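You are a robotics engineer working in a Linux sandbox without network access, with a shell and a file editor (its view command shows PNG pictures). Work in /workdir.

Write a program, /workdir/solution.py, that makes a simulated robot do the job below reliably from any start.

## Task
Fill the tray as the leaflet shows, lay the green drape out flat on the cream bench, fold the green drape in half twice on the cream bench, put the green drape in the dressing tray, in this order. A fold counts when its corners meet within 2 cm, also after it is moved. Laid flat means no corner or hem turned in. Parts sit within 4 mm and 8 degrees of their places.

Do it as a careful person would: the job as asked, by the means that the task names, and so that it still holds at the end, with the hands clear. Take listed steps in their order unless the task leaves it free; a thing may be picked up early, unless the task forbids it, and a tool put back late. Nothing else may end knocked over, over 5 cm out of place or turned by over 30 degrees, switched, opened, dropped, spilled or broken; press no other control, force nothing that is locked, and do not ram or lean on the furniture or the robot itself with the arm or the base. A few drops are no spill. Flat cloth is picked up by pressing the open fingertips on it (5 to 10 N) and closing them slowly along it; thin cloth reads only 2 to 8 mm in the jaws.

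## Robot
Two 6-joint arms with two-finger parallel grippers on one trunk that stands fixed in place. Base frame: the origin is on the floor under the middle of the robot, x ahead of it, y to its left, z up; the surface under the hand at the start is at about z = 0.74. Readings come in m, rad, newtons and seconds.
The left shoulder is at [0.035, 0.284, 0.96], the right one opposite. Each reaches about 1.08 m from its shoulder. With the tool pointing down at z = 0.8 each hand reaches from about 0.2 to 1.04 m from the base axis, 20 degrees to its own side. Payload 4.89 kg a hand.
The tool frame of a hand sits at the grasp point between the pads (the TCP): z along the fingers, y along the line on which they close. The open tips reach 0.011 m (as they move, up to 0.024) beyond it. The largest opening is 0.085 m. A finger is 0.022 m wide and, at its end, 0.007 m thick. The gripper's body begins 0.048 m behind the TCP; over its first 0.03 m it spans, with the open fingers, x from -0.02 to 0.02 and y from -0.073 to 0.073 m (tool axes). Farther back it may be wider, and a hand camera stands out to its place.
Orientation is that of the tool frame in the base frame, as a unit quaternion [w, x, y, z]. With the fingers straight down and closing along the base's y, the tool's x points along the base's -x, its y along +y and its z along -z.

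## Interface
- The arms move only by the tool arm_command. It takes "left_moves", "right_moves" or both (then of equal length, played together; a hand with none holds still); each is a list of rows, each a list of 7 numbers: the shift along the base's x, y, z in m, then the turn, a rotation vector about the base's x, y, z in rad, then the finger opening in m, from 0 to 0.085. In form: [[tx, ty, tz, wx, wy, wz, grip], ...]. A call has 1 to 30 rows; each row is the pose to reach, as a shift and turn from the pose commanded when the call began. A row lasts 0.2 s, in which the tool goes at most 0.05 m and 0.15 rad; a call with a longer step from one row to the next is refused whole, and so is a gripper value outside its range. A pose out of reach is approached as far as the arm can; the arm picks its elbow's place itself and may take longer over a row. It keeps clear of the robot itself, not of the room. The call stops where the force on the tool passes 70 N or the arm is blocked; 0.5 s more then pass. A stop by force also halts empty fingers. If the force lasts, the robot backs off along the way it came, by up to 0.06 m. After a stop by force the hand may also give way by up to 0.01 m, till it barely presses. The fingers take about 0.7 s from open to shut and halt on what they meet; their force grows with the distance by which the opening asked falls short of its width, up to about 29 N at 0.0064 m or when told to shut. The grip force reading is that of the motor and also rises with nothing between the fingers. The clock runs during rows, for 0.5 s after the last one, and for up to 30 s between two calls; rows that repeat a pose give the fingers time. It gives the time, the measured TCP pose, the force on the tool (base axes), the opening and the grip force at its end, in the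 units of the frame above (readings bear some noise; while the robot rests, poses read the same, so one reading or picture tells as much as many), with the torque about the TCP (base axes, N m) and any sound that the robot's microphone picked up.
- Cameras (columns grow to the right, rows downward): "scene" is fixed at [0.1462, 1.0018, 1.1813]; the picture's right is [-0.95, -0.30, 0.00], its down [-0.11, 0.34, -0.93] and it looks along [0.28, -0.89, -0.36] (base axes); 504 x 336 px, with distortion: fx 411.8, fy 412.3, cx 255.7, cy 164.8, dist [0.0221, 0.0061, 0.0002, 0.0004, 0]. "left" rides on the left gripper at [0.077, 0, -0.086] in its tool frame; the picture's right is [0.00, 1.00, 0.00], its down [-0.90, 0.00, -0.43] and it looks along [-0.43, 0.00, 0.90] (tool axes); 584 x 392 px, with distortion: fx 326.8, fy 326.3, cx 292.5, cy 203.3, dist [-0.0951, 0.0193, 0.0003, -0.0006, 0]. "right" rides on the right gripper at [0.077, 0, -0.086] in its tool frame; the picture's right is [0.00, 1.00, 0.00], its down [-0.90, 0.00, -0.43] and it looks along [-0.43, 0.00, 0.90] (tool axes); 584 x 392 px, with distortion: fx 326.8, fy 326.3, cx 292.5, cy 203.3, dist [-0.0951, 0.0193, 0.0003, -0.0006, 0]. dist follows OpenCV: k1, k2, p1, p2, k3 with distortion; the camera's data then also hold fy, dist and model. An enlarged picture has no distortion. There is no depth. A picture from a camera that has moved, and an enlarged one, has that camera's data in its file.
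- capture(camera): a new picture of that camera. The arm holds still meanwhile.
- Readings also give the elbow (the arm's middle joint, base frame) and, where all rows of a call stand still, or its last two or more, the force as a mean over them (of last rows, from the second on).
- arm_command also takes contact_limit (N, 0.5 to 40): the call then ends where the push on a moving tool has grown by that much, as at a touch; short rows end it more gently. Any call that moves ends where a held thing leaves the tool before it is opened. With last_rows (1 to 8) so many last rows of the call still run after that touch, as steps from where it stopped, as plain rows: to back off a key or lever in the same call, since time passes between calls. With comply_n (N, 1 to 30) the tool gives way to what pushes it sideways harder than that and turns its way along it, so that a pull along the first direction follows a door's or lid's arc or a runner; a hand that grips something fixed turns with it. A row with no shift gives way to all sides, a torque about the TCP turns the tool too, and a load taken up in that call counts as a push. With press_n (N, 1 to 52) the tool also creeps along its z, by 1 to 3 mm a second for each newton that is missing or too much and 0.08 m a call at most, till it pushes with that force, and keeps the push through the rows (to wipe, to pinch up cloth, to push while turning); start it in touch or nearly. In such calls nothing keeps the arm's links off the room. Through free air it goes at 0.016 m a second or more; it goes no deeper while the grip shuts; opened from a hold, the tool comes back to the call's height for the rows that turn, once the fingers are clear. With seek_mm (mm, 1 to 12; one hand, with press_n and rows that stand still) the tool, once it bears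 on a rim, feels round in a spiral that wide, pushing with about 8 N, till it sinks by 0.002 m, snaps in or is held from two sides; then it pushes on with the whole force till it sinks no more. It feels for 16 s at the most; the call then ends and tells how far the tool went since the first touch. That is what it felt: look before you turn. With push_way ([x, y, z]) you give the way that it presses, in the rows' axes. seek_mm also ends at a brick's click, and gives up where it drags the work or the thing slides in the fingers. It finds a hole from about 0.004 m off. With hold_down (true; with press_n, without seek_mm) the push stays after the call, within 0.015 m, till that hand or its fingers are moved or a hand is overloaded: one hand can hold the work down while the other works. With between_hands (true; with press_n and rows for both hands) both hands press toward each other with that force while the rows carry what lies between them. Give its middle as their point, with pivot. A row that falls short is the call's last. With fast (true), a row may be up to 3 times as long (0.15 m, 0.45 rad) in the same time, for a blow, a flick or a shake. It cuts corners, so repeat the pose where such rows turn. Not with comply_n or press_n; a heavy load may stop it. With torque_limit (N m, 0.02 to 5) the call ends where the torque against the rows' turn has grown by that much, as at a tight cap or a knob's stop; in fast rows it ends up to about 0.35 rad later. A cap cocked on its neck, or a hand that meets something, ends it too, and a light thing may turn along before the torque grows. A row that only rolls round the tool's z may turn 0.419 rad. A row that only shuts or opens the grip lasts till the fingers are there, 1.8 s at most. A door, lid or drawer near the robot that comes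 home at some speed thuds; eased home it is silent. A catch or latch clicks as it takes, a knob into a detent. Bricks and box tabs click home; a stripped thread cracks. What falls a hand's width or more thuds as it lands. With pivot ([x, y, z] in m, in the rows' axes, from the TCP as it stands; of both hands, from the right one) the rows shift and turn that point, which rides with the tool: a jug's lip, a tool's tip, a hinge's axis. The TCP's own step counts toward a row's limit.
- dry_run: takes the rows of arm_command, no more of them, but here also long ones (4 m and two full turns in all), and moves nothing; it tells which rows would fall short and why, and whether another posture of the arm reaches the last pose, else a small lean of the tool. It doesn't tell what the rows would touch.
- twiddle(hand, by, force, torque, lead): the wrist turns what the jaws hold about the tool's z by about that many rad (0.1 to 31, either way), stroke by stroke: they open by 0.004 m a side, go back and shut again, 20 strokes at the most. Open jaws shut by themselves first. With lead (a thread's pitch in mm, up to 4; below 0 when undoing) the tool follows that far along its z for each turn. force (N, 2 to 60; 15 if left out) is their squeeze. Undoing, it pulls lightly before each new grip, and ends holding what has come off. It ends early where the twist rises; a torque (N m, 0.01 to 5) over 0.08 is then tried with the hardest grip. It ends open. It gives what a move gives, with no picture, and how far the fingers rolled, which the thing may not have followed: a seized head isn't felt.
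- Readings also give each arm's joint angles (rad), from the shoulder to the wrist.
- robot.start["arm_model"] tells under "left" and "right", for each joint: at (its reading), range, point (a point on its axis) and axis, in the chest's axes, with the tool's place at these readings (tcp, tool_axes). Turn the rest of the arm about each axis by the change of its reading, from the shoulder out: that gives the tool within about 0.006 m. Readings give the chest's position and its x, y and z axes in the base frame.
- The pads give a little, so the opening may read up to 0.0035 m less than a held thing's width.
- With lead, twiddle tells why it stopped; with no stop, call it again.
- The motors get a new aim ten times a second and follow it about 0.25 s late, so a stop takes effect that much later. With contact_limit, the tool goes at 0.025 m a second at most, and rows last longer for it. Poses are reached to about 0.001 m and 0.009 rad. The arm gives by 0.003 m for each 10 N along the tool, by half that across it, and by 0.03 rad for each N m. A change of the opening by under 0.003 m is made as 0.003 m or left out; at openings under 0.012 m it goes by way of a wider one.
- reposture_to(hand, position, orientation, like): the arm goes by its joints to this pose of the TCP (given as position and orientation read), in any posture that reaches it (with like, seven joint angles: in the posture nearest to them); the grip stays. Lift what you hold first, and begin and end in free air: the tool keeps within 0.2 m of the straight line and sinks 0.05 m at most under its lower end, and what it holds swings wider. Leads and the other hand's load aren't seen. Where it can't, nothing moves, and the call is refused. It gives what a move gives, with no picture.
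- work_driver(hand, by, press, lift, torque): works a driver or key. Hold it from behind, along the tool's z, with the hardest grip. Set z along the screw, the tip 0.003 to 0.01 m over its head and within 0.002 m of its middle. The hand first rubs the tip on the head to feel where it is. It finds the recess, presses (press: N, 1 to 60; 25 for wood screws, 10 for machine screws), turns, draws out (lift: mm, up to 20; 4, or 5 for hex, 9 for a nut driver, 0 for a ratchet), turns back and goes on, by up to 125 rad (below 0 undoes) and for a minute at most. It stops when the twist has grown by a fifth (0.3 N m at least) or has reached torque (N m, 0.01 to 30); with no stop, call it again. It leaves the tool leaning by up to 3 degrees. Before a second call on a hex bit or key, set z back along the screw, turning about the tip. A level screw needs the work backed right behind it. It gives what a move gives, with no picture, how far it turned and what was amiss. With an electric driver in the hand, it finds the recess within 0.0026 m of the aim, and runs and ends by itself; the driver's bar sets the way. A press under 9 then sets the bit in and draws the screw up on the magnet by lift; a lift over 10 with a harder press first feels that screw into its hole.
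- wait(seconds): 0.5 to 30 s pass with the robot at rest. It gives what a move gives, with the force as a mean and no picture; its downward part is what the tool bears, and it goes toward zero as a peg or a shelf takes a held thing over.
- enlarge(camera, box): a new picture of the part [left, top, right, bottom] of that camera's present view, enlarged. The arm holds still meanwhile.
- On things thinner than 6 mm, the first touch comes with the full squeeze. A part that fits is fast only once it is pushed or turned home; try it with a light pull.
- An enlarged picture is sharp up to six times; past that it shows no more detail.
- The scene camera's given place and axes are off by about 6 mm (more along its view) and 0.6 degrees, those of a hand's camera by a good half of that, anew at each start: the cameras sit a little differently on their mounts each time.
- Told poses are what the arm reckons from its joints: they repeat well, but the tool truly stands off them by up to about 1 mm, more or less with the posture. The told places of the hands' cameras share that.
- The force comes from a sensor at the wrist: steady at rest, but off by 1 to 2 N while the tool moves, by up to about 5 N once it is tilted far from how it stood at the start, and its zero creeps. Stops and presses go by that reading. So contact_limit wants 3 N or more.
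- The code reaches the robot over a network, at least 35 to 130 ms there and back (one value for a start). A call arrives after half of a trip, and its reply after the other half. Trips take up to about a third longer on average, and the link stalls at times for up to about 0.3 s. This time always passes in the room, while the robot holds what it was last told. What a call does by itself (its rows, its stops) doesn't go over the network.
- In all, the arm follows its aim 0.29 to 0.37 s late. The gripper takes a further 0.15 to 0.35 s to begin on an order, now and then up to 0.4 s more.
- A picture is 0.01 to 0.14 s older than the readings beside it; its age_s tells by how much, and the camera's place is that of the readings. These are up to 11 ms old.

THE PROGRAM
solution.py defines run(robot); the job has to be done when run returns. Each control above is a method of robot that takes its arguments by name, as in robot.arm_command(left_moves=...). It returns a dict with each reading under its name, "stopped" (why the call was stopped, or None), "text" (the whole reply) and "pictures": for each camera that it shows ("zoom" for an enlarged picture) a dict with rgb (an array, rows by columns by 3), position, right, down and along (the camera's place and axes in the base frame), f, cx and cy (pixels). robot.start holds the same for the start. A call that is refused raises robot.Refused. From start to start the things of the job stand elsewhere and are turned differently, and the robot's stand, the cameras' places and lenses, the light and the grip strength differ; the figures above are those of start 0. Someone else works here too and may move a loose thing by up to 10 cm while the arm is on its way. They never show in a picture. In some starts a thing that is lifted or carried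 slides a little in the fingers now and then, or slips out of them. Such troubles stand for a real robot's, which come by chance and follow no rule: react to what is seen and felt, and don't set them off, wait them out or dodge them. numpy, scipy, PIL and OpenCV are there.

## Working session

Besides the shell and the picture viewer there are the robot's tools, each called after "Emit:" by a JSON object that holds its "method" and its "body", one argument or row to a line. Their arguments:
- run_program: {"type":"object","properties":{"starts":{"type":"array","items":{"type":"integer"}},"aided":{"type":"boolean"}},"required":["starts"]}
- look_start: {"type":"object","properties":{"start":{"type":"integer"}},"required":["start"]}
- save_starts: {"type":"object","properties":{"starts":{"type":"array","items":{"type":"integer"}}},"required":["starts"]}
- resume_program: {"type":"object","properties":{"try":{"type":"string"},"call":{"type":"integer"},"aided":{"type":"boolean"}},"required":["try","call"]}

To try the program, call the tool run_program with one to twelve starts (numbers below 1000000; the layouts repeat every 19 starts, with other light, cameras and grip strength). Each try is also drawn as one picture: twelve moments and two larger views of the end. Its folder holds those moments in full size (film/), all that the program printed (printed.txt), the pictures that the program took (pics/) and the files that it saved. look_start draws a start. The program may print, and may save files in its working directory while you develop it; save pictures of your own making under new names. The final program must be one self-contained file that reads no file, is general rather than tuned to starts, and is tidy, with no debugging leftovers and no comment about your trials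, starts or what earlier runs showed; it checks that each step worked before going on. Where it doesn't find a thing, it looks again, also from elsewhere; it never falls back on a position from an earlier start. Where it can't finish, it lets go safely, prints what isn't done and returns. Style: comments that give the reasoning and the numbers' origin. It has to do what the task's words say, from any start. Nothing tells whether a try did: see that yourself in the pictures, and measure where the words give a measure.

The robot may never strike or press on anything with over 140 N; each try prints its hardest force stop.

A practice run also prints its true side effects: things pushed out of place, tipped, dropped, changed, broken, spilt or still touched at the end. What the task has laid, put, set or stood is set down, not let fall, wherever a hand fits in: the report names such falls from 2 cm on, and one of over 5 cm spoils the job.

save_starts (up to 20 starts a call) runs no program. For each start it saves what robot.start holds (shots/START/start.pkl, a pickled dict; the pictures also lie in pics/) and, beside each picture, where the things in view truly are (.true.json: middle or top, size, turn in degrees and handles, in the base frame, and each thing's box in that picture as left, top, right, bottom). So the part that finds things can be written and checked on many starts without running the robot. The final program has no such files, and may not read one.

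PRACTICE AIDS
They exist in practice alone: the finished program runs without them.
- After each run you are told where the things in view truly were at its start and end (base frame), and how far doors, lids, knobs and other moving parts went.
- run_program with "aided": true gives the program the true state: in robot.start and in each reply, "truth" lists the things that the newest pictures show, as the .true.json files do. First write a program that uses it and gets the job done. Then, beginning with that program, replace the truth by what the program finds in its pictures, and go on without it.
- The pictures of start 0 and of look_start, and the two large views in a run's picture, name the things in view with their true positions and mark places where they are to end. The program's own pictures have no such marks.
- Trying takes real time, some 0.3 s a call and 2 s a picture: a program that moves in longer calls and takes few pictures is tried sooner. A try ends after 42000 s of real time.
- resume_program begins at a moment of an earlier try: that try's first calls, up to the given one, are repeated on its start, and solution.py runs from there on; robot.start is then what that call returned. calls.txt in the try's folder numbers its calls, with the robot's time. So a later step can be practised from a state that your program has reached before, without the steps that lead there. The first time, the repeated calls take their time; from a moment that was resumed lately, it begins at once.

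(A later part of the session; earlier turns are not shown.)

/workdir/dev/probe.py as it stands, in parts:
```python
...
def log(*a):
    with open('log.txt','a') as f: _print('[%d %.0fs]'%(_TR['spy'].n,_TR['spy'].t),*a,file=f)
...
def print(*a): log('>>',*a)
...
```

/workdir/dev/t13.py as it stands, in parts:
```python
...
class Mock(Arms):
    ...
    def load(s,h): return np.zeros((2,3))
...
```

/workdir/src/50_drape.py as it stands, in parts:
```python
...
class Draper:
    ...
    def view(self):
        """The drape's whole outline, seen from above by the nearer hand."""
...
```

```bash
cd /workdir && cat src/20_parts.py src/40_outline.py
```

```text
# ---------------------------------------------------------------- the tray and the parts

# Colours as (tint, spread), with the bench at tint 0.
STEEL = (-0.08, 0.26), (0.25, 0.18)
INSERT_BLUE = (-0.41, 0.70), (0.18, 0.14)
CAP_BLUE = (-0.62, 0.72), (0.32, 0.25)
CAP_YELLOW = (0.15, -1.2), (0.22, 0.65)
CAP_RED = (0.95, 0.05), (0.45, 0.25)

# The tray is 0.27 by 0.40 and 0.022 high, with a floor 0.004 thick. Places in it are taken
# from its middle: the insert fills its right third, and the drape goes beside that.
TRAY_HALF = np.array([0.135, 0.2])
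TRAY_TOP, TRAY_FLOOR = BENCH + 0.022, BENCH + 0.004
INSERT_MIDDLE, INSERT_SIZE = np.array([0, -0.135]), np.array([0.262, 0.122])
DRAPE_PLACE = np.array([0, 0.06])

# A part is recognised by its top: the colour, radius and depth of its cap, or a pot's inside.
# `grasp` is the TCP's height over its foot: the pads take the straight wall near the top.
Part = namedtuple('Part', 'name colour top_radius top_depth radius height grasp hole')
PARTS = [       # in the leaflet's order, each with the hole that the leaflet gives it
    Part('first gallipot', STEEL, 0.0255, 0, 0.025, 0.040, 0.042, (-0.008, -0.112)),
    Part('second gallipot', STEEL, 0.0255, 0, 0.025, 0.040, 0.042, (-0.088, -0.112)),
    Part('iodine vial', CAP_YELLOW, 0.011, 0.012, 0.016, 0.078, 0.055, (0.082, -0.105)),
    Part('spirit vial', CAP_BLUE, 0.011, 0.012, 0.016, 0.078, 0.055, (0.082, -0.165)),
    Part('suture tube', CAP_RED, 0.013, 0.012, 0.013, 0.077, 0.055, (-0.048, -0.172)),
]
HOLES = np.array([part.hole for part in PARTS])
HOVER = BENCH + 0.135       # a TCP at this height has its fingertips 35 mm over the vials


class Tray:
    def __init__(self, middle, yaw):
        self.middle, self.yaw = middle, yaw

    def at(self, xy):
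        return self.middle + turned(xy, self.yaw)

    def gap(self, xy):
        """How far outside the tray's rim these points are; below 0 inside it."""
        return np.max(np.abs(turned(xy - self.middle, -self.yaw)) - TRAY_HALF, -1)


def find_insert(picture):
    """The tray's place to some 5 mm, from the outline of its blue insert."""
    patch = Patch(picture, (0.3, -0.75), (1.15, 0.1), TRAY_TOP, 0.002)
    mask = cv2.morphologyEx((patch.like(INSERT_BLUE) > 0.3).astype(np.uint8), cv2.MORPH_CLOSE,
                            np.ones((3, 3)))
    for outline in patch.outlines(mask)[:4]:
        middle, size, angle = cv2.minAreaRect(outline.astype(np.float32))
        if np.abs(sorted(size, reverse=True) - INSERT_SIZE).max() < 0.025:
            yaw = (angle + (90 if size[0] > size[1] else 0)) % 180 - 90
            return Tray(middle - turned(INSERT_MIDDLE, yaw), yaw)
    return None


def find_hole(picture, part, guess, leeway):
    def not_insert(patch):
        blue = patch.rgb[..., 2] - patch.rgb[..., 0]
        return np.clip(1 - blue / max(np.percentile(blue, 70), 1), 0, 1)

    xy, step = match_round(picture, guess, TRAY_TOP, part.radius + 0.0012, TRAY_TOP - TRAY_FLOOR,
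                           leeway, not_insert, hollow=True)
    return xy if step > 0.3 else None


def find_top(picture, part, guess, leeway, foot=BENCH):
    xy, step = match_round(picture, guess, foot + part.height, part.top_radius, part.top_depth,
                           leeway, lambda patch: patch.like(part.colour))
    return xy if step > 0.45 else None


def find_discs(patch, part, allowed):
    """Where a survey shows that part's top: a disc of its colour with none of it around."""
    reach = int((part.top_radius + 0.012) / patch.pixel)
    away = np.hypot(*np.mgrid[-reach:reach + 1, -reach:reach + 1]) * patch.pixel
    disc, ring = away < part.top_radius - 0.001, away > part.top_radius + 0.004
    score = cv2.filter2D(patch.like(part.colour), -1, disc / disc.sum() - ring / ring.sum())
    score[~allowed] = 0
    found = []
    while score.max() > 0.55:
        found.append(patch.xy[np.unravel_index(score.argmax(), score.shape)])
        score[distance(patch.xy, found[-1]) < 0.04] = 0
    return found


def find_front(picture, guess_y):
    """The x of the bench's front edge: the nearest line behind which all is cream."""
    patch = Patch(picture, (0.3, guess_y - 0.25), (0.7, guess_y + 0.45), BENCH, 0.001)
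    cream = patch.like(((0, 0), (0.08, 0.09))).sum(1) / np.maximum(patch.seen.sum(1), 1)
    rising = gaussian_filter1d(cream, 2, order=1)
    return patch.xy[np.argmax(rising > 0.6 * rising.max()) + 2, 0, 0]


# ---------------------------------------------------------------- seeing the drape

SIDE = 0.39                 # the drape is a square of this side
CLOTH = BENCH + 0.002

# `ahead` and `behind` are the straight edges that leave a corner anticlockwise and clockwise,
# as vectors; `blunt` is how far the cloth falls short of the point where they would meet.
Corner = namedtuple('Corner', 'index xy angle blunt ahead behind')


def is_green(patch):
    return (patch.tint[..., 0] < -0.23) & (patch.tint[..., 1] < 0.3) & patch.seen


def fit_line(points):
    middle = points.mean(0)
    return middle, np.linalg.svd(points - middle, full_matrices=False)[2][0]


def crossing(a, b):
    along = np.linalg.lstsq(np.array([a[1], -b[1]]).T, b[0] - a[0], rcond=None)[0]
    return a[0] + along[0] * a[1]


class Outline:
    """The drape's border as seen from above, anticlockwise, with a point every 2 mm."""

    STEP = 0.002

    def __init__(self, patch):
        mask = cv2.morphologyEx(is_green(patch).astype(np.uint8), cv2.MORPH_OPEN, np.ones((3, 3)))
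        blobs = patch.outlines(mask)
        self.area = cv2.contourArea(blobs[0].astype(np.float32)) if blobs else 0
        if self.area < 0.008:
            raise Snag('the drape is not to be seen')
        self.patch = patch
        raw = gaussian_filter1d(blobs[0], 1.5, axis=0, mode='wrap')
        raw = np.vstack([raw, raw[:1]])
        length = np.r_[0, np.cumsum(distance(raw[1:], raw[:-1]))]
        steps = np.arange(0, length[-1], self.STEP)
        self.points = np.stack([np.interp(steps, length, raw[:, k]) for k in (0, 1)], -1)
        view = cv2.erode(patch.seen.astype(np.uint8), np.ones((7, 7)), borderValue=0)
        self.whole = bool(view[patch.index(blobs[0])].all())
        moments = cv2.moments(self.points.astype(np.float32))
        self.middle = np.array([moments['m10'], moments['m01']]) / moments['m00']

    def at(self, i):
        return self.points[np.asarray(i) % len(self.points)]

    def straight(self, i, sense):
        """For how many points the border runs on straight from point i. Hems are a bit wavy."""
        for count in range(8, len(self.points) // 2):
            run = self.at(i + sense * np.arange(2, count + 1))
            off = off_segment(run, run[0], run[-1])
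            if off.max() > 0.002 + 0.015 * count * self.STEP:
                tail = max(count - 16, 0)
                return 2 + tail + int(off[tail:].argmax()) if off.argmax() >= tail else count
        return len(self.points) // 2

    def corners(self):
        """All the places where the border turns by roughly a right angle."""
        index = np.arange(len(self.points))
        turn = wrapped(heading((self.at(index + 12) - self.points).T)
                       - heading((self.points - self.at(index - 12)).T))
        found = []
        for i in index[(turn > 55) & (turn == maximum_filter1d(turn, 21, mode='wrap'))]:
            counts = {sense: self.straight(i, sense) for sense in (1, -1)}
            lines = [fit_line(self.at(i + sense * np.arange(3, np.clip(count, 10, 28))))
                     for sense, count in counts.items()]
            xy = crossing(*lines)
            if distance(xy, self.points[i]) < 0.02:
                angle = (heading(lines[1][0] - xy) - heading(lines[0][0] - xy)) % 360
                found.append(Corner(i, xy, angle, distance(self.points, xy).min(),
                                    *[self.at(i + s * count) - xy for s, count in counts.items()]))
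        return found

    def nearest(self, xy):
        return int(distance(self.points, xy).argmin())

    def inward(self, i, reach=20):
        """The way into the cloth at point i; at a corner, its bisector."""
        return turned(unit(self.at(i + reach) - self.at(i - reach)), 90)

    def roughness(self, xy):
        """How much the shade varies around a place: little where the cloth lies smooth."""
        shade = np.log(self.patch.rgb[..., 1] + 4)[distance(self.patch.xy, xy) < 0.02]
        return shade.std()

    def box(self):
        """The corners of the four-sided figure that fits the border, from near right on."""
        rough = cv2.boxPoints(cv2.minAreaRect(self.points.astype(np.float32))).astype(float)
        rough = np.array(sorted(rough, key=lambda xy: heading(xy - rough.mean(0))))
        lines = []
        for a, b in zip(rough, np.roll(rough, -1, 0)):
            near = self.points[off_segment(self.points, a + (b - a) * 0.2, b - (b - a) * 0.2) < 0.025]
            if len(near) < 10:
                return rough
            lines.append(fit_line(near))
        return np.array([crossing(lines[i - 1], lines[i]) for i in range(4)])

    def tips(self):
        """The cloth's own corners, in the same order. Hems bulge, so they differ from the box's."""
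        box = self.box()
        return np.array([self.points[np.argmax(self.points @ (xy - box.mean(0)))] for xy in box])

    def middle_line(self, *corners):
        """From the middle between the first two of these corners to that between the other two."""
        a, b = self.tips()[list(corners)].reshape(2, 2, 2).mean(1)
        line = a, unit(b - a)
        return [crossing(line, fit_line(self.points[distance(self.points, self.at(self.nearest(xy))) < 0.03]))
                for xy in (a, b)]

    def shear(self):
        """How far the near side is shifted to the left of the far side."""
        near_right, far_right, far_left, near_left = self.tips()
        across = unit(far_left + near_left - far_right - near_right)
        return (near_right + near_left - far_right - far_left) @ across / 2

    def sides(self):
        """The lengths of the right, far, left and near side."""
        box = self.box()
        return distance(box, np.roll(box, -1, 0))

    def flaw(self):
        """How far the border and its four-sided figure stray from each other, at the most."""
        box = self.box()
        stray = np.min([off_segment(self.points, box[i - 1], box[i]) for i in range(4)], 0)
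        return max(stray.max(), *(distance(self.points, corner).min() for corner in box))

    def is_box(self, depth, width, flaw):
        """Whether it is a neat rectangle; depth (along x) and width are each (least, most)."""
        sides = self.sides()
        return (depth[0] < sides[::2].min() and sides[::2].max() < depth[1]
                and width[0] < sides[1::2].min() and sides[1::2].max() < width[1] and self.flaw() < flaw)


def is_square(corner):
    return abs(corner.angle - 90) < 22 and corner.blunt < 0.007


def bisector(corner):
    return unit(unit(corner.ahead) + unit(corner.behind))


def ranked(outline, corners):
    """True corners of the cloth first: they are square, sharp, straight-edged and smooth.

    Of these, one that points to the near right is the easiest to take."""
    def doubt(c):
        shorter = min(np.linalg.norm(c.ahead), np.linalg.norm(c.behind), 0.06)
        return (abs(c.angle - 90) / 20 + c.blunt / 0.002 - shorter / 0.04
                + outline.roughness(c.xy + 0.03 * bisector(c)) / 0.1 - 1.5 * bisector(c) @ toward(45))
    return sorted(corners, key=doubt)
```

```bash
cd /workdir && cat src/50_drape.py
```

```text
# ---------------------------------------------------------------- handling the drape

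HOLDS_CLOTH = 0.0012        # one layer reads about 0.0025 in the jaws, none reads 0
ROUNDS = 26
ONE_LAYER, TWO_LAYERS, FOUR_LAYERS = (0.0017, 0.014), (0.0034, 0.009), (0.0045, 0.016)


class Draper:
    """Spreads, folds and packs the drape.

    The cloth keeps a crease where it is bent right back, and it slides badly. So it is always
    lifted clear and then drawn on, trailing on the side on which it leaves the fingers."""

    def __init__(self, bench):
        self.bench, self.arms = bench, bench.arms
        self.misses = 0         # pinches that failed since the last good one
        self.stage = 'heap'     # then 'kite', then 'open'
        self.areas = []         # how open it has come in each round since the last kite
        self.press = {}         # how the fingertips are being pressed on the cloth
        self.let_go_at = None   # where the right hand last left a corner

    # -- looking

    def outline(self, picture):
        front, y = self.bench.front, self.bench.tray.middle[1]
        # The bench ends 0.835 left of the tray's middle; the scrubs beyond it are greenish too.
        z = BENCH + {'halved': 0.004, 'quartered': 0.006, 'packed': 0.01}.get(self.stage, 0.002)
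        return Outline(Patch(picture, (front - 0.08, y - 0.25), (front + 0.7, y + 0.87), z, 0.001))

    def view(self):
        """The drape's whole outline, seen from above by the nearer hand."""
        self.arms.rise(HANDS, HOVER)
        hand, other, y = ('right', 'left', 0.06) if self.stage == 'packed' else ('left', 'right', 0.4)
        self.bench.park(other)
        eye = self.bench.eyes[hand]
        place = np.array([self.bench.front + 0.05, self.bench.tray.middle[1] + y])
        if self.stage == 'packed':
            place[0] += 0.1
        for shift in ((0, 0), (0.05, 0), (-0.06, 0), (0.1, -0.2), (0.1, 0.15)):
            picture = eye.look_from(place + shift, 1.3)
            if not eye.bench_tint.any():
                eye.learn_cast(picture)
            try:
                outline = self.outline(picture)
            except Snag:
                continue
            if outline.whole:
                return outline
            place[1] = (outline.points[:, 1].min() + outline.points[:, 1].max()) / 2
        raise Snag('the drape is not to be seen whole')

    def learn_left_camera(self):
        """Seen from one point at several yaws, the drape must come out at the same place."""
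        eye, middle, sightings = self.bench.eyes['left'], self.view().middle, []
        for yaw in (45, -30, -105):
            picture = eye.look_from(middle - [0.05, 0], 1.26, yaw, pitch=-20)
            outline = self.outline(picture)
            if outline.whole:
                sightings.append((picture, [0], outline.middle[None]))
        if len(sightings) < 2 or np.ptp([s[2] for s in sightings], axis=0).max() > 0.025:
            raise Snag('the views of the drape disagree')
        eye.learn_mount(sightings, np.zeros((1, 2)), CLOTH)

    def still_there(self, hand, outline, xy):
        """Whether the hand, hovering over that place, sees the border where it was."""
        patch = self.bench.eyes[hand].look().around(xy, 0.08, CLOTH, 0.001)
        green = is_green(patch).astype(np.uint8)
        from_border = sum(cv2.distanceTransform(m, cv2.DIST_L2, 3) for m in (green, 1 - green))
        where = patch.index(outline.points[distance(outline.points, outline.at(outline.nearest(xy))) < 0.03])
        seen = patch.seen[where]
        return seen.sum() < 5 or np.median(from_border[where][seen]) * patch.pixel < 0.016

    # -- taking hold

    def level_ground(self, xy):
        """Whether a fingertip there stands on the bench, or on the tray's free floor."""
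        tray = self.bench.tray
        inside = tray.gap(xy) < -0.02 and xy[1] > tray.middle[1] + 0.02
        return xy[0] > self.bench.front + 0.002 and (tray.gap(xy) > 0.013 or inside)

    def pinch_pose(self, hand, xy, yaw, pitch=0):
        """Fingertips on the cloth at xy, or None if out of reach.

        Both tips must bear, so the hand may only pitch; past 35 degrees its camera would touch."""
        tips = xy + np.outer([-0.03, 0, 0.03], toward(yaw + 90))
        if not all(map(self.level_ground, tips)):
            return None
        for p in sorted(range(-35, 36), key=lambda p: abs(p - pitch)):
            target = by_tips(pose(xy, BENCH, yaw, p * toward(yaw)))
            if p * np.sign(pitch) >= abs(pitch) and reachable(hand, changed(target, rise=0.05), 0.004):
                return target
        return None

    def approach(self, targets, opening):
        return {hand: [changed(p, rise=0.11, grip=opening), changed(p, rise=0.05, grip=opening),
                       changed(p, rise=0.01, grip=opening)] for hand, p in targets.items()}

    def possible(self, targets, *hang):
        """Whether the hands can pinch there and then, if its figures are given, hang the cloth."""
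        if any(p is None for p in targets.values()):
            return False
        paths = self.approach(targets, 0.05)
        if hang:
            for hand, path in self.hang_paths(targets, *hang).items():
                paths[hand] += [tips_at(hand, p) for p in path]
        return self.arms.can(paths)

    def touch_down(self, outline, targets, opening, force=8):
        """Set the open fingertips on the cloth, both bearing."""
        paths = self.approach(targets, opening)
        self.arms.move({hand: path[:2] for hand, path in paths.items()})
        if not all(self.still_there(hand, outline, fingertips(p)[:2]) for hand, p in targets.items()):
            raise Snag('the drape has moved')
        free = {hand: self.arms.load(hand) for hand in targets}
        self.arms.move({hand: path[2:] for hand, path in paths.items()}, step=0.02, contact_limit=12)
        self.press = {'press_n': force, 'push_way': [0, 0, -1]}
        self.level(free, opening)

    def level(self, free, opening):
        """Press, and roll each hand till its wrist feels both fingertips bear."""
        roll = dict.fromkeys(free, 0)
        for rows in (5, 2, 2, 2, 2, 2):
            self.arms.move({hand: [self.arms.aim[hand]] * rows for hand in free}, **self.press)
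            rolled, bearing = {}, True
            for hand in free:
                p, (force, torque) = self.arms.aim[hand], self.arms.load(hand) - free[hand]
                torque -= np.cross(attitude(p).apply([0, 0, TIP]), force * [1, 1, 0])
                lever = torque[:2] @ toward(p[YAW]) / max(force[2], 1)
                if force[2] < 4:
                    bearing = False
                elif abs(lever) > 0.2 * opening:
                    side = np.sign(lever)       # the finger that bears; halve the step on overshoot
                    size = abs(roll[hand]) or 1
                    roll[hand] = side * size * (0.5 if side * roll[hand] < 0 else 1)
                    tip = [0, side * (opening / 2 + 0.003), TIP]
                    rolled[hand] = [changed(tilted_about(p, roll[hand] * toward(p[YAW] + 90), tip),
                                            rise=0.0005)]
            if rolled:
                self.arms.move(rolled)
            elif bearing:
                return

    def check_grip(self, hands, readings, opening):
        if all(readings[0] <= self.arms.width(hand) < readings[1] for hand in hands):
            self.misses, self.stage = 0, 'heap'     # which it will be, should it slip on the way
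            return
        self.misses += 1
        self.arms.grip(hands, opening, rows=8, **self.press)     # irons the ridge out again
        self.release(hands, opening)
        raise Snag('the pinch did not take the cloth')

    def pinch(self, outline, targets, opening=0.046, readings=ONE_LAYER, force=8):
        """Press the open fingertips on the cloth and close them slowly along it."""
        # How a ridge buckles depends on the opening, so it is varied after a miss.
        opening += (0, 0.004, -0.004)[self.misses % 3]
        self.touch_down(outline, targets, opening, force)
        self.arms.grip(targets, 0, rows=12, **self.press)
        self.arms.grip(targets, 0)
        self.check_grip(targets, readings, opening)

    def release(self, hands, opening=0.05):
        self.arms.grip(hands, opening, rows=3)
        self.arms.move({hand: [changed(self.arms.aim[hand], rise=0.07)] for hand in hands})

    # -- laying down

    def carry(self, paths, step=0.03):
        """Move the fingertips, with the cloth in them, through these poses."""
        self.arms.move({h: [tips_at(h, p) for p in paths[h]] for h in paths}, step, HOLDS_CLOTH)

    def hang_paths(self, grasps, right_xy, drop, slack=0, twists=None):
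        """The fingertips' way up, till they stand side by side with the right ones at right_xy.

        Each wrist turns with the line between the hands, or by its own twist."""
        start = {hand: at_tips(grasps[hand]) for hand in HANDS}
        line = start['left'][:2] - start['right'][:2]
        span, turn = np.linalg.norm(line) - slack, 90 - heading(line)
        twists = twists or dict.fromkeys(HANDS, turn)
        first, last = start['right'][:2] + line / 2, np.add(right_xy, [0, span / 2])
        low, high = BENCH + min(drop + 0.04, 0.24), BENCH + drop + 0.04
        paths = {hand: [] for hand in HANDS}
        for t in np.linspace(0, 1, 2 + int(abs(turn) / 25)):
            for hand, side in zip(HANDS, (0.5, -0.5)):
                xy = first + (last - first) * t + side * span * turned(unit(line), turn * t)
                paths[hand].append(pose(xy, low + (high - low) * min(1, 1.5 * t),
                                        start[hand][YAW] + twists[hand] * t,
                                        turned(start[hand][TILT], twists[hand] * t)))
        return paths

    def hang(self, *figures):
        """Lift the cloth clear with both hands. Gives the fingertip poses."""
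        paths = self.hang_paths(self.arms.aim, *figures)
        self.carry(paths, step=0.035)
        return {hand: path[-1] for hand, path in paths.items()}

    def pull_taut(self, hung):
        """The left hand draws away till it feels the pull, or a whole hem's length is reached."""
        left, most = self.arms.aim['left'], SIDE - 0.035 - hung['left'][1] + hung['right'][1]
        if most > 0:
            self.arms.go('left', changed(left, left[:2] + [0, most]), step=0.005, contact_limit=3,
                         hold=HOLDS_CLOTH)
            hung['left'][1] += self.arms.aim['left'][1] - left[1] - 0.005

    def follow(self, hung, profile):
        """Both hands go through these (x, shift along y, z) side by side."""
        self.carry({hand: [changed(p, (x + p[0] - hung['right'][0], p[1] + y), z) for x, y, z in profile]
                    for hand, p in hung.items()})

    def draw_on(self, hung, end, height, aside=0):
        """Draw the hanging cloth up over the bench's front edge, which smooths it, and let go."""
        front = self.bench.front
        self.follow(hung, [(front - 0.025, 0, BENCH + 0.06), (front + 0.04, 0, BENCH + 0.04),
                           (end - 0.03, aside, BENCH + 0.03), (end, aside, BENCH + height)])
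        self.release(HANDS)

    def lane(self):
        """Where the right hand starts and ends a full length: beside the tray, within its reach."""
        front, y = self.bench.front, self.bench.tray.middle[1] + 0.265
        roomy = reachable('right', pose((front + 0.41, y + 0.03), BENCH + 0.06, tilt=(20, 11)))
        return np.array([front - 0.025, y + 0.03 * roomy]), front + 0.39 + 0.02 * roomy

    # -- spreading

    def lay_kite(self, outline):
        """Hung by one corner, the drape falls into a kite with the opposite corner at its tip."""
        corners = [c.index for c in ranked(outline, outline.corners())]
        for i in corners[self.misses // 2:] + list(range(0, len(outline.points), 25)):
            inward = heading(outline.inward(i))
            # It will trail toward -122 degrees; the wrist must have room to turn with it.
            turn = (-122 - inward + 210) % 360 - 210
            for yaw in (inward, wrapped(inward + 180)):
                target = self.pinch_pose('left', outline.at(i) + 0.033 * outline.inward(i), yaw)
                if -150 < min(yaw, yaw + turn) <= max(yaw, yaw + turn) < 125 \
                        and self.possible({'left': target}):
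                    self.pinch(outline, {'left': target}, opening=0.044)
                    return self.trail(yaw + turn)
        raise Snag('the drape cannot be taken anywhere')

    def trail(self, yaw):
        """Lay what hangs from the left hand along the bench, its tip toward the tray.

        The hand comes down at a flat angle at first, or the tip would roll under."""
        start = at_tips(self.arms.aim['left'])
        foot = np.array([self.bench.front + 0.06, self.bench.tray.middle[1] + 0.185])
        hang = pose(foot, BENCH + 0.54, yaw)
        self.carry({'left': [changed(start, z=max(start[2], BENCH + 0.25)), hang]}, step=0.04)
        short = max(0, self.clearance(foot) - 0.04)
        self.carry({'left': [pose(foot + along * toward(58), BENCH + z, yaw) for along, z in (
            (0, 0.54 - short), (0.26, 0.45 - short), (0.37, 0.37 - short),
            (0.69 - short, 0.06), (0.72 - short, 0.012))]}, step=0.035)
        self.release(['left'])
        self.stage, self.areas = 'kite', []

    def clearance(self, foot):
        """How high over that place the hanging cloth ends, from how much bench shows under it."""
        back, height, most = 0.38, 0.3, 0.63
        picture = self.bench.eyes['right'].look_from(foot + [0.03, -back], BENCH + height, 90, pitch=25)
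        patch = Patch(picture, foot - [0.2, 0.1], foot + [0.2, most], BENCH, 0.003)
        green = cv2.morphologyEx(is_green(patch).astype(np.uint8), cv2.MORPH_OPEN, np.ones((3, 3)))
        beyond = (patch.xy[green > 0, 1] - foot[1]).min(initial=most)
        return height * beyond / (beyond + back)

    def holds(self, outline, right, left):
        """Ways to pinch the border at two of its points: the poses, and each wrist's later turn."""
        def hold(hand, i, inset, twist, ends, pitch=0, reach=20):
            """`ends` is the heading that the way into the cloth is to have once it is laid."""
            inward = outline.inward(i, reach)
            turn = (ends - heading(inward) + 90) % 360 - 90
            yaw = ends + twist - turn
            return self.pinch_pose(hand, outline.at(i) + inset * inward, yaw, pitch), turn

        if self.stage == 'kite':
            # So close together the hands only fit askew, with wrists and cameras outward.
            ways = [(hold('right', right, 0.033, 0, 135, pitch), hold('left', left, 0.03, -225, 180, pitch))
                    for pitch in (12, 24, 34)]
        else:
            # Along the hem, the fingers leave the least cloth standing over them; else across the corner.
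            rights = [hold('right', right + 16, 0.014, -180, 180, reach=12),
                      hold('right', right, 0.033, 0, 135), hold('right', right, 0.033, -180, 135)]
            lefts = [hold('left', left - 16, 0.014, -180, 180, reach=12), hold('left', left, 0.033, -180, 225)]
            crooked = outline.area < 0.8 * SIDE ** 2
            ways = [(r, l) for r in rights[crooked:] + rights[:1] for l in lefts[crooked:] + lefts[:1]]
        for (right, right_turn), (left, left_turn) in ways:
            yield {'right': right, 'left': left}, {'right': right_turn, 'left': left_turn}

    def pairs(self, outline):
        """Pairs of border points, for the right and the left hand, by which to hang the drape."""
        corners = outline.corners()

        def corner_near(i):
            close = [c.index for c in corners if distance(c.xy, outline.at(i)) < 0.045]
            return min(close, key=lambda k: distance(outline.at(k), outline.at(i)), default=i)

        def along(start, sense, span):
            steps = start + sense * np.arange(len(outline.points))
            return steps[np.argmax(distance(outline.at(steps), outline.at(start)) > span)]

        if self.stage == 'kite':
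            tip = corner_near(int(np.argmin(outline.points @ toward(58))))
            return [(tip, along(tip, 1, span)) for span in (0.19, 0.16, 0.22)]
        known = corner_near(outline.nearest(self.let_go_at + 0.033 * toward(-45)))
        side = [c.index for c in corners if is_square(c) and 0.22 < distance(c.xy, outline.at(known)) < 0.42
                and -40 < heading(outline.at(known) - c.xy) < 50]
        side.sort(key=lambda i: (known - i) % len(outline.points))
        return [(i, known) for i in side + [corner_near(int(np.argmin(outline.points @ toward(45))))]
                if distance(outline.at(i), outline.at(known)) > 0.22]

    def lay_by_two(self, outline):
        """Hang the drape from both hands and lay it out. False if there is no such hold.

        The hem under the right hand then hangs free and comes to lie on the right, so that the
        next round can take both of its corners."""
        drop, aside = (0.46, 0.05) if self.stage == 'kite' else (SIDE, 0)
        begin, end = self.lane()
        for right, left in self.pairs(outline):
            for targets, twists in self.holds(outline, right, left):
                figures = begin + [0, aside], drop, 0.025, twists
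                if self.possible(targets, *figures):
                    self.pinch(outline, targets)
                    hung = self.hang(*figures)
                    self.pull_taut(hung)
                    hung['left'][0] += 0.003
                    self.draw_on(hung, end, 0.011, -aside)
                    self.stage, self.let_go_at = 'open', np.array([end, begin[1]])
                    return True
        return False

    def spread(self, outline):
        """One round toward a flat drape."""
        # Corners that leave it doubled, and no more open, three times over were no true ones.
        if not self.misses:
            self.areas.append(outline.area / SIDE ** 2)
        stuck = len(self.areas) > 3 and max(self.areas[-3:]) < min(self.areas[-4] + 0.05, 0.85)
        if self.stage not in ('kite', 'open') or stuck or self.misses > 3 or not self.lay_by_two(outline):
            self.stage = 'heap'
            self.lay_kite(outline)

    def put_down(self):
        """After a mishap: lay whatever is still held on the bench, and open the hands."""
        holding = [h for h in HANDS if self.arms.aim[h][GRIP] < 0.001 < self.arms.width(h)]
        if not holding:
            return
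        for hand in set(HANDS) - set(holding):
            self.arms.grip([hand], 0.05)
            self.bench.park(hand)
        if holding == ['left']:
            return self.trail(np.clip(self.arms.aim['left'][YAW], -140, 90))
        x = np.mean([self.arms.aim[h][0] for h in holding]) - self.bench.front
        self.arms.rise(holding, BENCH + 0.5)
        self.arms.move({h: [changed(self.arms.aim[h], self.arms.aim[h][:2] + [ahead - x, 0], BENCH + z)
                            for ahead, z in ((0.08, 0.54), (0.22, 0.42), (0.32, 0.06))] for h in holding})
        self.release(holding)

    # -- folding

    def fold_across(self, outline):
        """Lifted by its middle line, the drape hangs in two equal halves."""
        right, left = outline.middle_line(0, 1, 2, 3)
        across = unit(left - right)
        targets = {'left': self.pinch_pose('left', left - 0.017 * across, heading(across) - 180),
                   'right': self.pinch_pose('right', right + 0.017 * across, heading(across))}
        figures = self.lane()[0], SIDE / 2
        if not self.possible(targets, *figures):
            return self.spread(outline)
        self.pinch(outline, targets)
        self.draw_on(self.hang(*figures), self.bench.front + 0.215, 0.011)
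        self.stage = 'halved'

    def fold_along(self, outline):
        """The same with the short middle line; the hands lean apart to fit one behind the other."""
        near, far = outline.middle_line(0, 3, 1, 2)
        along, figures = unit(far - near), (self.lane()[0], SIDE / 2)
        near = near + 0.0015 * turned(along, 90)    # the right half ends outside in the bend
        for pitch in (12, 20, 28):
            targets = {'left': self.pinch_pose('left', far - 0.016 * along, heading(along), -pitch),
                       'right': self.pinch_pose('right', near + 0.016 * along, heading(along), pitch)}
            if self.possible(targets, *figures):
                self.pinch(outline, targets, 0.048, TWO_LAYERS, force=10)
                self.draw_on(self.hang(*figures), self.bench.front + 0.22, 0.014)
                self.stage = 'quartered'
                return
        self.spread(outline)

    def scoop(self, outline):
        """Take the folded drape by its far edge.

        A pinch on top would leave the lowest of four layers behind. So one finger presses on
        the packet and stays there, while the other sweeps the folded edge in against it."""
        _, far_right, far_left, _ = outline.box()
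        across, opening, depth, thickness = unit(far_left - far_right), 0.05, 0.033, 0.005
        outward = turned(across, -90)
        ends = {'left': (far_left - 0.032 * across, heading(across) - 180),
                'right': (far_right + 0.022 * across, heading(across))}

        def roll(width):
            """The roll that keeps the outer finger down on the bench."""
            return np.degrees(np.arcsin(thickness / (max(width, 0.016) + 0.007)))

        self.touch_down(outline, {
            hand: by_tips(pose(xy + (opening / 2 - depth) * outward, BENCH + 0.004, yaw,
                               -roll(opening) * outward))
            for hand, (xy, yaw) in ends.items()}, opening)
        paths = {}
        for hand, side in zip(HANDS, (-1, 1)):
            start, paths[hand] = self.arms.aim[hand], []
            for width in [*np.linspace(opening, 0, 14)[1:], 0]:
                p = changed(start, start[:2] - outward * (opening - max(width, 0.006)) / 2, grip=width)
                paths[hand].append(tilted_about(p, (roll(opening) - roll(width)) * outward,
                                                [0, side * (width / 2 + 0.003), TIP]))
        self.arms.move(paths, **self.press)
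        self.arms.grip(HANDS, 0)
        self.check_grip(HANDS, FOUR_LAYERS, opening)

    def pack(self, outline):
        self.scoop(outline)
        span = distance(*[at_tips(self.arms.aim[hand])[:2] for hand in HANDS])
        rim, y = self.bench.tray.at(DRAPE_PLACE) - [TRAY_HALF[0], 0]
        hung = self.hang((rim - 0.02, y - span / 2), SIDE / 2)
        # The hands swing round the tray's front rim, against which the packet leans.
        arc = [(rim, TRAY_TOP) + 0.14 * toward(angle) for angle in (110, 80, 55, 35, 15)]
        arc += [(rim + 0.175, TRAY_TOP + 0.013), (rim + 0.205, TRAY_FLOOR + 0.014)]
        self.follow(hung, [(x, 0, z) for x, z in arc])
        self.release(HANDS, 0.06)
        self.stage = 'packed'

    # -- the whole

    def work(self):
        """Look, judge the last step by the outline, and go on; or else spread the drape anew."""
        for _ in range(ROUNDS):
            try:
                self.put_down()
                outline = self.view()
                if self.misses > 2 and self.stage in ('halved', 'quartered'):
                    self.stage = 'heap'
                if self.stage == 'packed' and outline.is_box((0.18, 0.215), (0.18, 0.225), 0.016):
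                    return
                elif self.stage == 'quartered' and outline.is_box((0.183, 0.208), (0.183, 0.211), 0.011):
                    self.pack(outline)
                elif self.stage == 'halved' and outline.is_box((0.183, 0.204), (0.372, 0.41), 0.013):
                    self.fold_along(outline)
                elif (outline.is_box((0.378, 0.41), (0.366, 0.41), 0.0115) and self.misses < 3
                      and -0.007 < outline.shear() < 0.0045):
                    self.fold_across(outline)
                else:
                    self.spread(outline)
            except Snag as snag:
                print('Trying again:', snag)
        raise GiveUp
```

```bash
cd /workdir && cat > dev/t19.py <<'E'
import glob,re,sys,ast,numpy as np,collections
rows=[]
for f in sorted(sum([glob.glob('runs/%s*/log.txt'%p) for p in sys.argv[1:]],[])):
    L=open(f).read().split('\n'); view=None
    for i,l in enumerate(L):
        if 'VIEW' in l: view=l
        m=re.search(r'\] pinch (\w+) (\{.*\})',l)
        if not m: continue
        d=ast.literal_eval(m[2]); pr=ast.literal_eval(re.sub(r'np\.float64\(([^)]*)\)',r'\1',L[i+1].split('press ',1)[1]))
        nxt=' '.join(L[i+2:i+6]); nxt=nxt.split('VIEW')[0]
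        area=float(re.search(r'area ([\d.]+)',view)[1])
        for h,(w,yaw,t) in d.items():
            ps=[[x for x in p if x[0]==h[0]][0] for p in pr if any(x[0]==h[0] for x in p)]
            pitch=t[0]*np.cos(np.radians(yaw))+t[1]*np.sin(np.radians(yaw)); roll=-t[0]*np.sin(np.radians(yaw))+t[1]*np.cos(np.radians(yaw))
            rows.append(dict(run=f.split('/')[1],view=int(view.split('VIEW')[1].split()[0]),stage=m[1],two=len(d)==2,h=h,w=w,yaw=yaw,pitch=round(pitch),roll=round(roll),area=area,ps=ps,slip='slipped' in nxt))
import pickle; pickle.dump(rows,open('out/pinches.pkl','wb'))
g=collections.defaultdict(list)
for r in rows:
    if r['stage'] in('halved','quartered'): continue
    kind=r['stage'] if r['two'] else 'single'
    if kind=='open': kind='open-flat' if r['area']>.8 else 'open-crooked'
    g[kind,r['h'],min(abs(r['pitch'])//8,3)].append(r)
for k in sorted(g):
    w=np.array([r['w'] for r in g[k]]); print(k,len(w),'miss',(w<1.7).sum(),'weak',((w>=1.7)&(w<2.2)).sum(),'jam',(w>9).sum(),'slip',sum(r['slip'] for r in g[k]),'med',np.median(w))
E
python3 dev/t19.py 031 032; python3 - <<'E'
import pickle
R=pickle.load(open('/workdir/out/pinches.pkl','rb'))
for r in R:
    if r['w']<2.2 and r['stage'] not in('halved','quartered'): print(r['run'][:3],r['run'][9:],r['view'],r['stage'],r['h'][0],r['w'],'yaw',r['yaw'],'p',r['pitch'],'r',r['roll'],r['area'],[p[1:3] for p in r['ps'][-3:]],'SLIP'*r['slip'])
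E
```

```text
('kite', 'left', 1) 79 miss 12 weak 7 jam 2 slip 3 med 3.5
('kite', 'left', 3) 1 miss 0 weak 0 jam 0 slip 0 med 2.4
('kite', 'right', 1) 66 miss 8 weak 13 jam 3 slip 3 med 2.6
('kite', 'right', 2) 9 miss 0 weak 1 jam 0 slip 0 med 3.2
('kite', 'right', 3) 5 miss 0 weak 0 jam 0 slip 0 med 2.9
('open-crooked', 'left', 0) 44 miss 1 weak 2 jam 1 slip 1 med 2.9
('open-crooked', 'left', 1) 11 miss 2 weak 3 jam 0 slip 0 med 2.4
('open-crooked', 'left', 2) 6 miss 0 weak 0 jam 0 slip 0 med 2.9
('open-crooked', 'left', 3) 6 miss 0 weak 0 jam 1 slip 2 med 3.65
('open-crooked', 'right', 0) 67 miss 10 weak 10 jam 0 slip 3 med 2.5
('open-flat', 'left', 0) 60 miss 1 weak 2 jam 0 slip 1 med 2.8
('open-flat', 'left', 1) 2 miss 0 weak 0 jam 0 slip 0 med 5.2
('open-flat', 'left', 2) 4 miss 0 weak 1 jam 0 slip 1 med 3.2
('open-flat', 'left', 3) 3 miss 0 weak 0 jam 0 slip 0 med 6.0
('open-flat', 'right', 0) 69 miss 1 weak 1 jam 0 slip 2 med 2.7
('single', 'left', 0) 82 miss 7 weak 10 jam 4 slip 1 med 2.7
('single', 'left', 2) 1 miss 0 weak 0 jam 0 slip 0 med 3.6
031 65 8 heap l 1.6 yaw 35 p 1 r -1 0.51 [(7.1, 23.7), (9.6, 26.0)] 
031 66 3 kite l 1.9 yaw -117 p 12 r 1 0.39 [(8.8, 23.9), (7.4, 24.0), (7.8, 26.3)] 
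031 66 12 open r 1.3 yaw 36 p 0 r 0 0.49 [(10.1, 22.9), (9.1, 25.6)] 
031 66 13 open r 1.9 yaw 37 p 1 r -1 0.47 [(8.2, 22.2), (7.5, 22.2), (8.0, 25.4)] 
031 66 17 heap l 1.6 yaw 43 p 0 r -1 0.54 [(6.3, 23.6), (8.4, 23.5), (8.0, 25.9)] 
031 67 3 kite l 0.0 yaw -128 p 11 r 0 0.46 [(4.6, 24.1), (7.8, 23.9), (8.6, 26.3)] 
031 67 4 kite l 2.0 yaw -133 p 12 r 0 0.46 [(6.8, 22.6), (7.4, 22.6), (7.0, 26.0)] 
031 67 7 open l 2.0 yaw -48 p 9 r 0 0.76 [(4.2, 23.1), (7.2, 23.0), (7.8, 25.5)] 
031 68 2 heap l 1.6 yaw 60 p -1 r 1 0.24 [(9.0, 25.0), (7.6, 25.0), (7.2, 27.6)] 
031 68 4 kite r 2.0 yaw 73 p 12 r 2 0.47 [(8.2, 23.1), (8.3, 23.0), (7.2, 25.0)] 
031 68 6 kite r 0.0 yaw 62 p 12 r 1 0.45 [(7.1, 23.7), (7.8, 23.5), (7.2, 26.3)] 
031 68 7 kite r 2.0 yaw 59 p 12 r 0 0.45 [(6.1, 23.5), (7.8, 22.9), (7.4, 26.3)] 
031 68 13 open l 0.4 yaw -46 p 0 r -1 0.78 [(7.9, 24.1), (8.2, 23.8), (8.3, 26.6)] 
031 69 10 open r 1.5 yaw 42 p 0 r 0 0.75 [(1.6, 24.3), (5.5, 22.8), (6.3, 25.4)] 
031 69 11 open r 2.1 yaw 46 p 0 r 0 0.74 [(7.3, 22.7), (5.0, 22.4), (8.3, 25.5)] 
031 69 16 heap l 2.1 yaw 51 p 0 r 0 0.26 [(9.8, 26.1), (8.3, 28.5)] 
031 70 3 kite r 1.2 yaw 65 p 13 r -1 0.47 [(8.5, 24.3), (9.5, 24.4), (7.4, 26.8)] 
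031 72 2 heap l 1.1 yaw 60 p -1 r 1 0.24 [(8.0, 25.2), (8.7, 24.7), (8.3, 26.8)] 
031 72 8 heap l 1.9 yaw 47 p 0 r -1 0.29 [(8.3, 23.6), (6.9, 23.7), (8.2, 26.1)] 
031 72 16 heap l 1.9 yaw -46 p 0 r -1 0.26 [(7.6, 25.5), (7.5, 25.0), (7.3, 28.2)] 
031 81 2 heap l 2.1 yaw 55 p 0 r 1 0.23 [(8.7, 24.0), (8.2, 23.8), (7.8, 26.1)] 
031 81 3 kite r 2.1 yaw 29 p 12 r 1 0.42 [(7.7, 24.2), (7.6, 24.2), (8.6, 26.6)] 
031 81 6 open l 2.1 yaw -45 p 23 r 0 0.94 [(7.8, 23.7), (7.7, 23.7), (8.1, 26.1)] SLIP
031 81 14 kite r 2.1 yaw 43 p 19 r 1 0.37 [(8.3, 25.3), (8.4, 25.3), (8.6, 27.6)] 
031 81 15 open r 2.1 yaw 28 p 0 r 0 0.51 [(11.0, 23.0), (7.9, 23.1), (8.4, 25.8)] 
031 82 2 heap l 2.0 yaw 42 p 0 r 0 0.22 [(6.9, 25.4), (7.7, 27.7)] 
031 82 3 kite l 0.7 yaw -113 p 12 r 1 0.46 [(7.1, 25.0), (8.3, 25.0), (8.0, 27.9)] 
031 82 8 kite l 2.0 yaw -85 p 12 r 0 0.23 [(9.7, 24.7), (7.8, 24.8), (8.8, 27.3)] 
031 82 9 open r 0.4 yaw 63 p 0 r -1 0.57 [(8.7, 23.2), (6.5, 23.5), (8.2, 26.2)] 
031 82 11 open r 2.0 yaw 57 p 1 r -1 0.61 [(7.4, 23.1), (9.4, 23.0), (7.9, 25.5)] 
031 82 12 heap l 1.3 yaw 43 p 0 r 0 0.74 [(5.7, 23.5), (7.9, 25.6)] 
031 82 13 heap l 2.0 yaw 41 p 0 r 0 0.75 [(7.8, 23.0), (8.6, 22.9), (8.5, 25.7)] 
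031 82 14 kite r 2.0 yaw 34 p 12 r 0 0.35 [(7.9, 25.0), (7.6, 24.9), (7.4, 27.1)] 
031 82 16 kite r 2.0 yaw 76 p 12 r 0 0.39 [(8.4, 24.7), (6.7, 24.7), (8.0, 27.1)] 
031 83 2 heap l 1.6 yaw 42 p 0 r 1 0.25 [(8.1, 24.9), (9.2, 24.9), (8.8, 27.4)] 
031 83 7 open l 2.0 yaw -27 p 9 r 0 0.47 [(7.4, 23.9), (7.7, 23.9), (8.0, 26.8)] 
031 83 17 open r 2.0 yaw 36 p 1 r 1 0.41 [(7.1, 22.9), (7.3, 23.0), (8.1, 25.6)] 
032 100 3 kite r 1.7 yaw 39 p 12 r 1 0.45 [(9.2, 23.2), (8.7, 23.3), (8.4, 25.6)] SLIP
032 100 16 heap l 2.0 yaw 5 p 0 r -1 0.32 [(9.1, 23.3), (8.6, 23.4), (8.1, 26.0)] 
032 100 20 open r 2.0 yaw 31 p 0 r 0 0.8 [(9.2, 22.8), (8.7, 22.8), (8.8, 25.3)] SLIP
032 100 22 heap l 2.0 yaw 45 p 0 r 0 0.57 [(10.1, 22.8), (8.0, 25.2)] 
032 100 23 kite r 0.0 yaw 51 p 13 r 1 0.56 [(8.0, 23.9), (7.5, 23.9), (7.9, 26.6)] 
032 101 3 kite r 1.9 yaw 30 p 12 r 1 0.55 [(9.4, 24.2), (7.9, 24.4), (7.7, 26.6)] 
032 102 5 open r 1.6 yaw 42 p 0 r 0 0.59 [(11.6, 22.5), (7.6, 22.7), (7.7, 25.2)] 
032 102 6 open r 2.1 yaw 45 p 1 r -1 0.58 [(11.9, 21.9), (7.4, 22.1), (8.0, 25.4)] 
032 84 3 kite l 2.0 yaw -137 p 12 r 1 0.39 [(8.6, 24.2), (8.6, 24.2), (6.5, 26.8)] 
032 84 4 open l 2.0 yaw -24 p 0 r -1 0.8 [(6.4, 23.7), (8.3, 23.6), (8.9, 26.5)] 
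032 87 3 kite r 0.0 yaw 45 p 12 r 1 0.53 [(9.2, 24.7), (9.3, 24.7), (8.7, 27.2)] 
032 87 3 kite l 0.0 yaw -117 p 12 r -1 0.53 [(8.1, 24.2), (8.2, 24.1), (6.9, 26.6)] 
032 87 4 kite r 2.1 yaw 46 p 12 r 0 0.53 [(8.3, 23.9), (9.1, 23.7), (7.9, 27.2)] 
032 87 4 kite l 0.0 yaw -116 p 12 r 0 0.53 [(7.7, 23.8), (7.9, 23.8), (9.4, 27.0)] 
032 87 5 kite r 0.7 yaw 47 p 12 r 2 0.53 [(11.6, 24.3), (7.2, 24.5), (7.3, 26.5)] 
032 87 5 kite l 1.0 yaw -117 p 12 r 1 0.53 [(6.1, 25.0), (7.8, 25.1), (8.3, 26.8)] 
032 87 6 kite r 1.8 yaw 48 p 12 r 1 0.53 [(7.6, 24.3), (7.1, 24.4), (8.2, 26.8)] SLIP
032 87 6 kite l 2.1 yaw -115 p 13 r -1 0.53 [(8.1, 24.3), (7.5, 24.3), (7.8, 26.7)] SLIP
032 87 8 open r 0.0 yaw 45 p 1 r -1 0.61 [(10.7, 23.2), (7.0, 25.7)] 
032 87 9 open r 0.0 yaw 48 p 1 r -1 0.61 [(6.5, 22.7), (8.4, 22.6), (6.6, 25.7)] 
032 87 10 open r 0.0 yaw 52 p 0 r 0 0.62 [(8.0, 22.2), (9.8, 23.8), (7.8, 25.5)] 
032 87 11 open r 1.8 yaw 53 p 0 r 0 0.62 [(7.7, 23.4), (8.2, 23.4), (8.7, 25.8)] SLIP
032 87 16 open r 2.1 yaw 10 p 0 r 1 0.42 [(7.1, 23.7), (9.0, 23.7), (7.7, 26.3)] 
032 89 3 kite r 1.6 yaw 71 p 12 r -1 0.49 [(8.3, 24.4), (8.0, 24.5), (8.9, 27.2)] 
032 91 2 heap l 2.0 yaw 60 p -1 r 1 0.24 [(8.6, 25.2), (8.6, 25.1), (8.3, 27.2)] 
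032 91 3 kite l 1.6 yaw -122 p 12 r 0 0.44 [(7.1, 25.1), (9.1, 25.0), (8.0, 27.2)] 
032 91 6 open r 0.0 yaw 53 p 0 r 0 0.8 [(8.6, 22.5), (8.2, 22.5), (7.6, 25.1)] 
032 95 3 kite l 1.5 yaw -131 p 12 r 1 0.45 [(7.6, 24.0), (9.3, 23.8), (9.1, 26.3)] 
032 95 4 kite l 1.9 yaw -126 p 12 r 0 0.45 [(8.3, 24.0), (9.2, 24.0), (6.7, 27.0)] 
032 95 9 open r 0.0 yaw -90 p 0 r 0 0.92 [(7.7, 23.6), (7.9, 23.6), (9.8, 26.0)] 
032 95 11 open l 0.0 yaw -94 p 0 r 0 0.84 [(8.3, 23.2), (7.3, 26.1)] 
032 96 3 kite r 1.9 yaw 52 p 11 r 0 0.5 [(9.1, 23.8), (8.2, 26.6)] 
032 96 3 kite l 1.6 yaw -122 p 12 r 0 0.5 [(11.3, 25.1), (6.4, 26.8)] 
032 96 4 kite l 1.6 yaw -126 p 13 r -2 0.5 [(8.1, 24.2), (8.2, 23.9), (6.7, 26.9)] 
032 96 5 kite r 1.6 yaw 57 p 12 r 0 0.49 [(10.6, 24.5), (9.4, 24.5), (7.1, 26.7)] 
032 96 5 kite l 0.0 yaw -125 p 12 r -1 0.49 [(9.2, 25.3), (8.1, 25.2), (8.2, 26.9)] 
032 96 6 kite r 1.9 yaw 60 p 12 r 0 0.5 [(7.1, 24.4), (10.7, 23.8), (7.8, 26.5)] 
032 96 6 kite l 0.3 yaw -126 p 12 r 0 0.5 [(7.3, 24.8), (11.8, 24.5), (7.8, 27.2)] 
032 96 9 open l 1.9 yaw -37 p 0 r 0 0.57 [(7.9, 23.1), (8.3, 23.1), (7.5, 25.6)] 
032 96 10 open r 1.6 yaw 32 p 0 r 0 0.8 [(10.6, 22.4), (7.7, 25.1)] 
032 96 11 open r 0.0 yaw 32 p 0 r 0 0.79 [(8.4, 21.9), (8.4, 21.9), (8.3, 24.9)] 
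032 96 12 open r 1.9 yaw 38 p 0 r 0 0.8 [(9.4, 22.9), (7.4, 23.0), (8.4, 25.2)] 
032 96 13 open l 1.9 yaw -86 p 0 r -1 0.91 [(8.3, 22.8), (8.1, 26.0)] SLIP
032 96 21 open r 1.9 yaw -92 p 0 r 0 0.95 [(8.1, 22.5), (9.8, 22.4), (8.7, 25.1)] 
032 96 22 open l 1.9 yaw -84 p 0 r 0 0.94 [(8.8, 23.2), (8.8, 23.2), (8.0, 25.7)] 
032 96 27 kite l 1.9 yaw -130 p 11 r 0 0.43 [(7.1, 23.8), (8.6, 23.8), (7.8, 26.8)] 
032 97 2 heap l 1.9 yaw 39 p 0 r 0 0.23 [(9.1, 25.5), (7.0, 28.1)] 
032 97 3 kite r 1.9 yaw 51 p 12 r -1 0.49 [(8.7, 24.4), (8.6, 24.4), (7.7, 26.3)] 
032 97 9 kite l 1.6 yaw -64 p 12 r 2 0.21 [(10.3, 26.8), (7.5, 26.8), (6.2, 29.2)] 
032 97 16 heap l 1.6 yaw 58 p 0 r 1 0.31 [(7.2, 26.1), (7.3, 26.4), (7.3, 28.4)] 
032 97 20 kite r 0.0 yaw 61 p 12 r 0 0.47 [(8.2, 24.5), (8.5, 24.4), (7.3, 26.9)] 
032 97 21 kite r 1.9 yaw 62 p 12 r -1 0.46 [(7.8, 24.2), (8.6, 23.9), (7.5, 26.7)] 
032 97 22 open l 0.0 yaw -48 p 11 r -2 0.45 [(8.5, 25.2), (8.3, 25.1), (8.2, 27.8)] 
032 97 23 open l 0.0 yaw -53 p 11 r 0 0.46 [(9.4, 24.5), (7.6, 24.5), (7.9, 27.9)] 
032 97 24 open l 1.9 yaw -61 p 14 r -2 0.46 [(7.9, 26.0), (8.0, 26.0), (8.6, 28.0)] 
```

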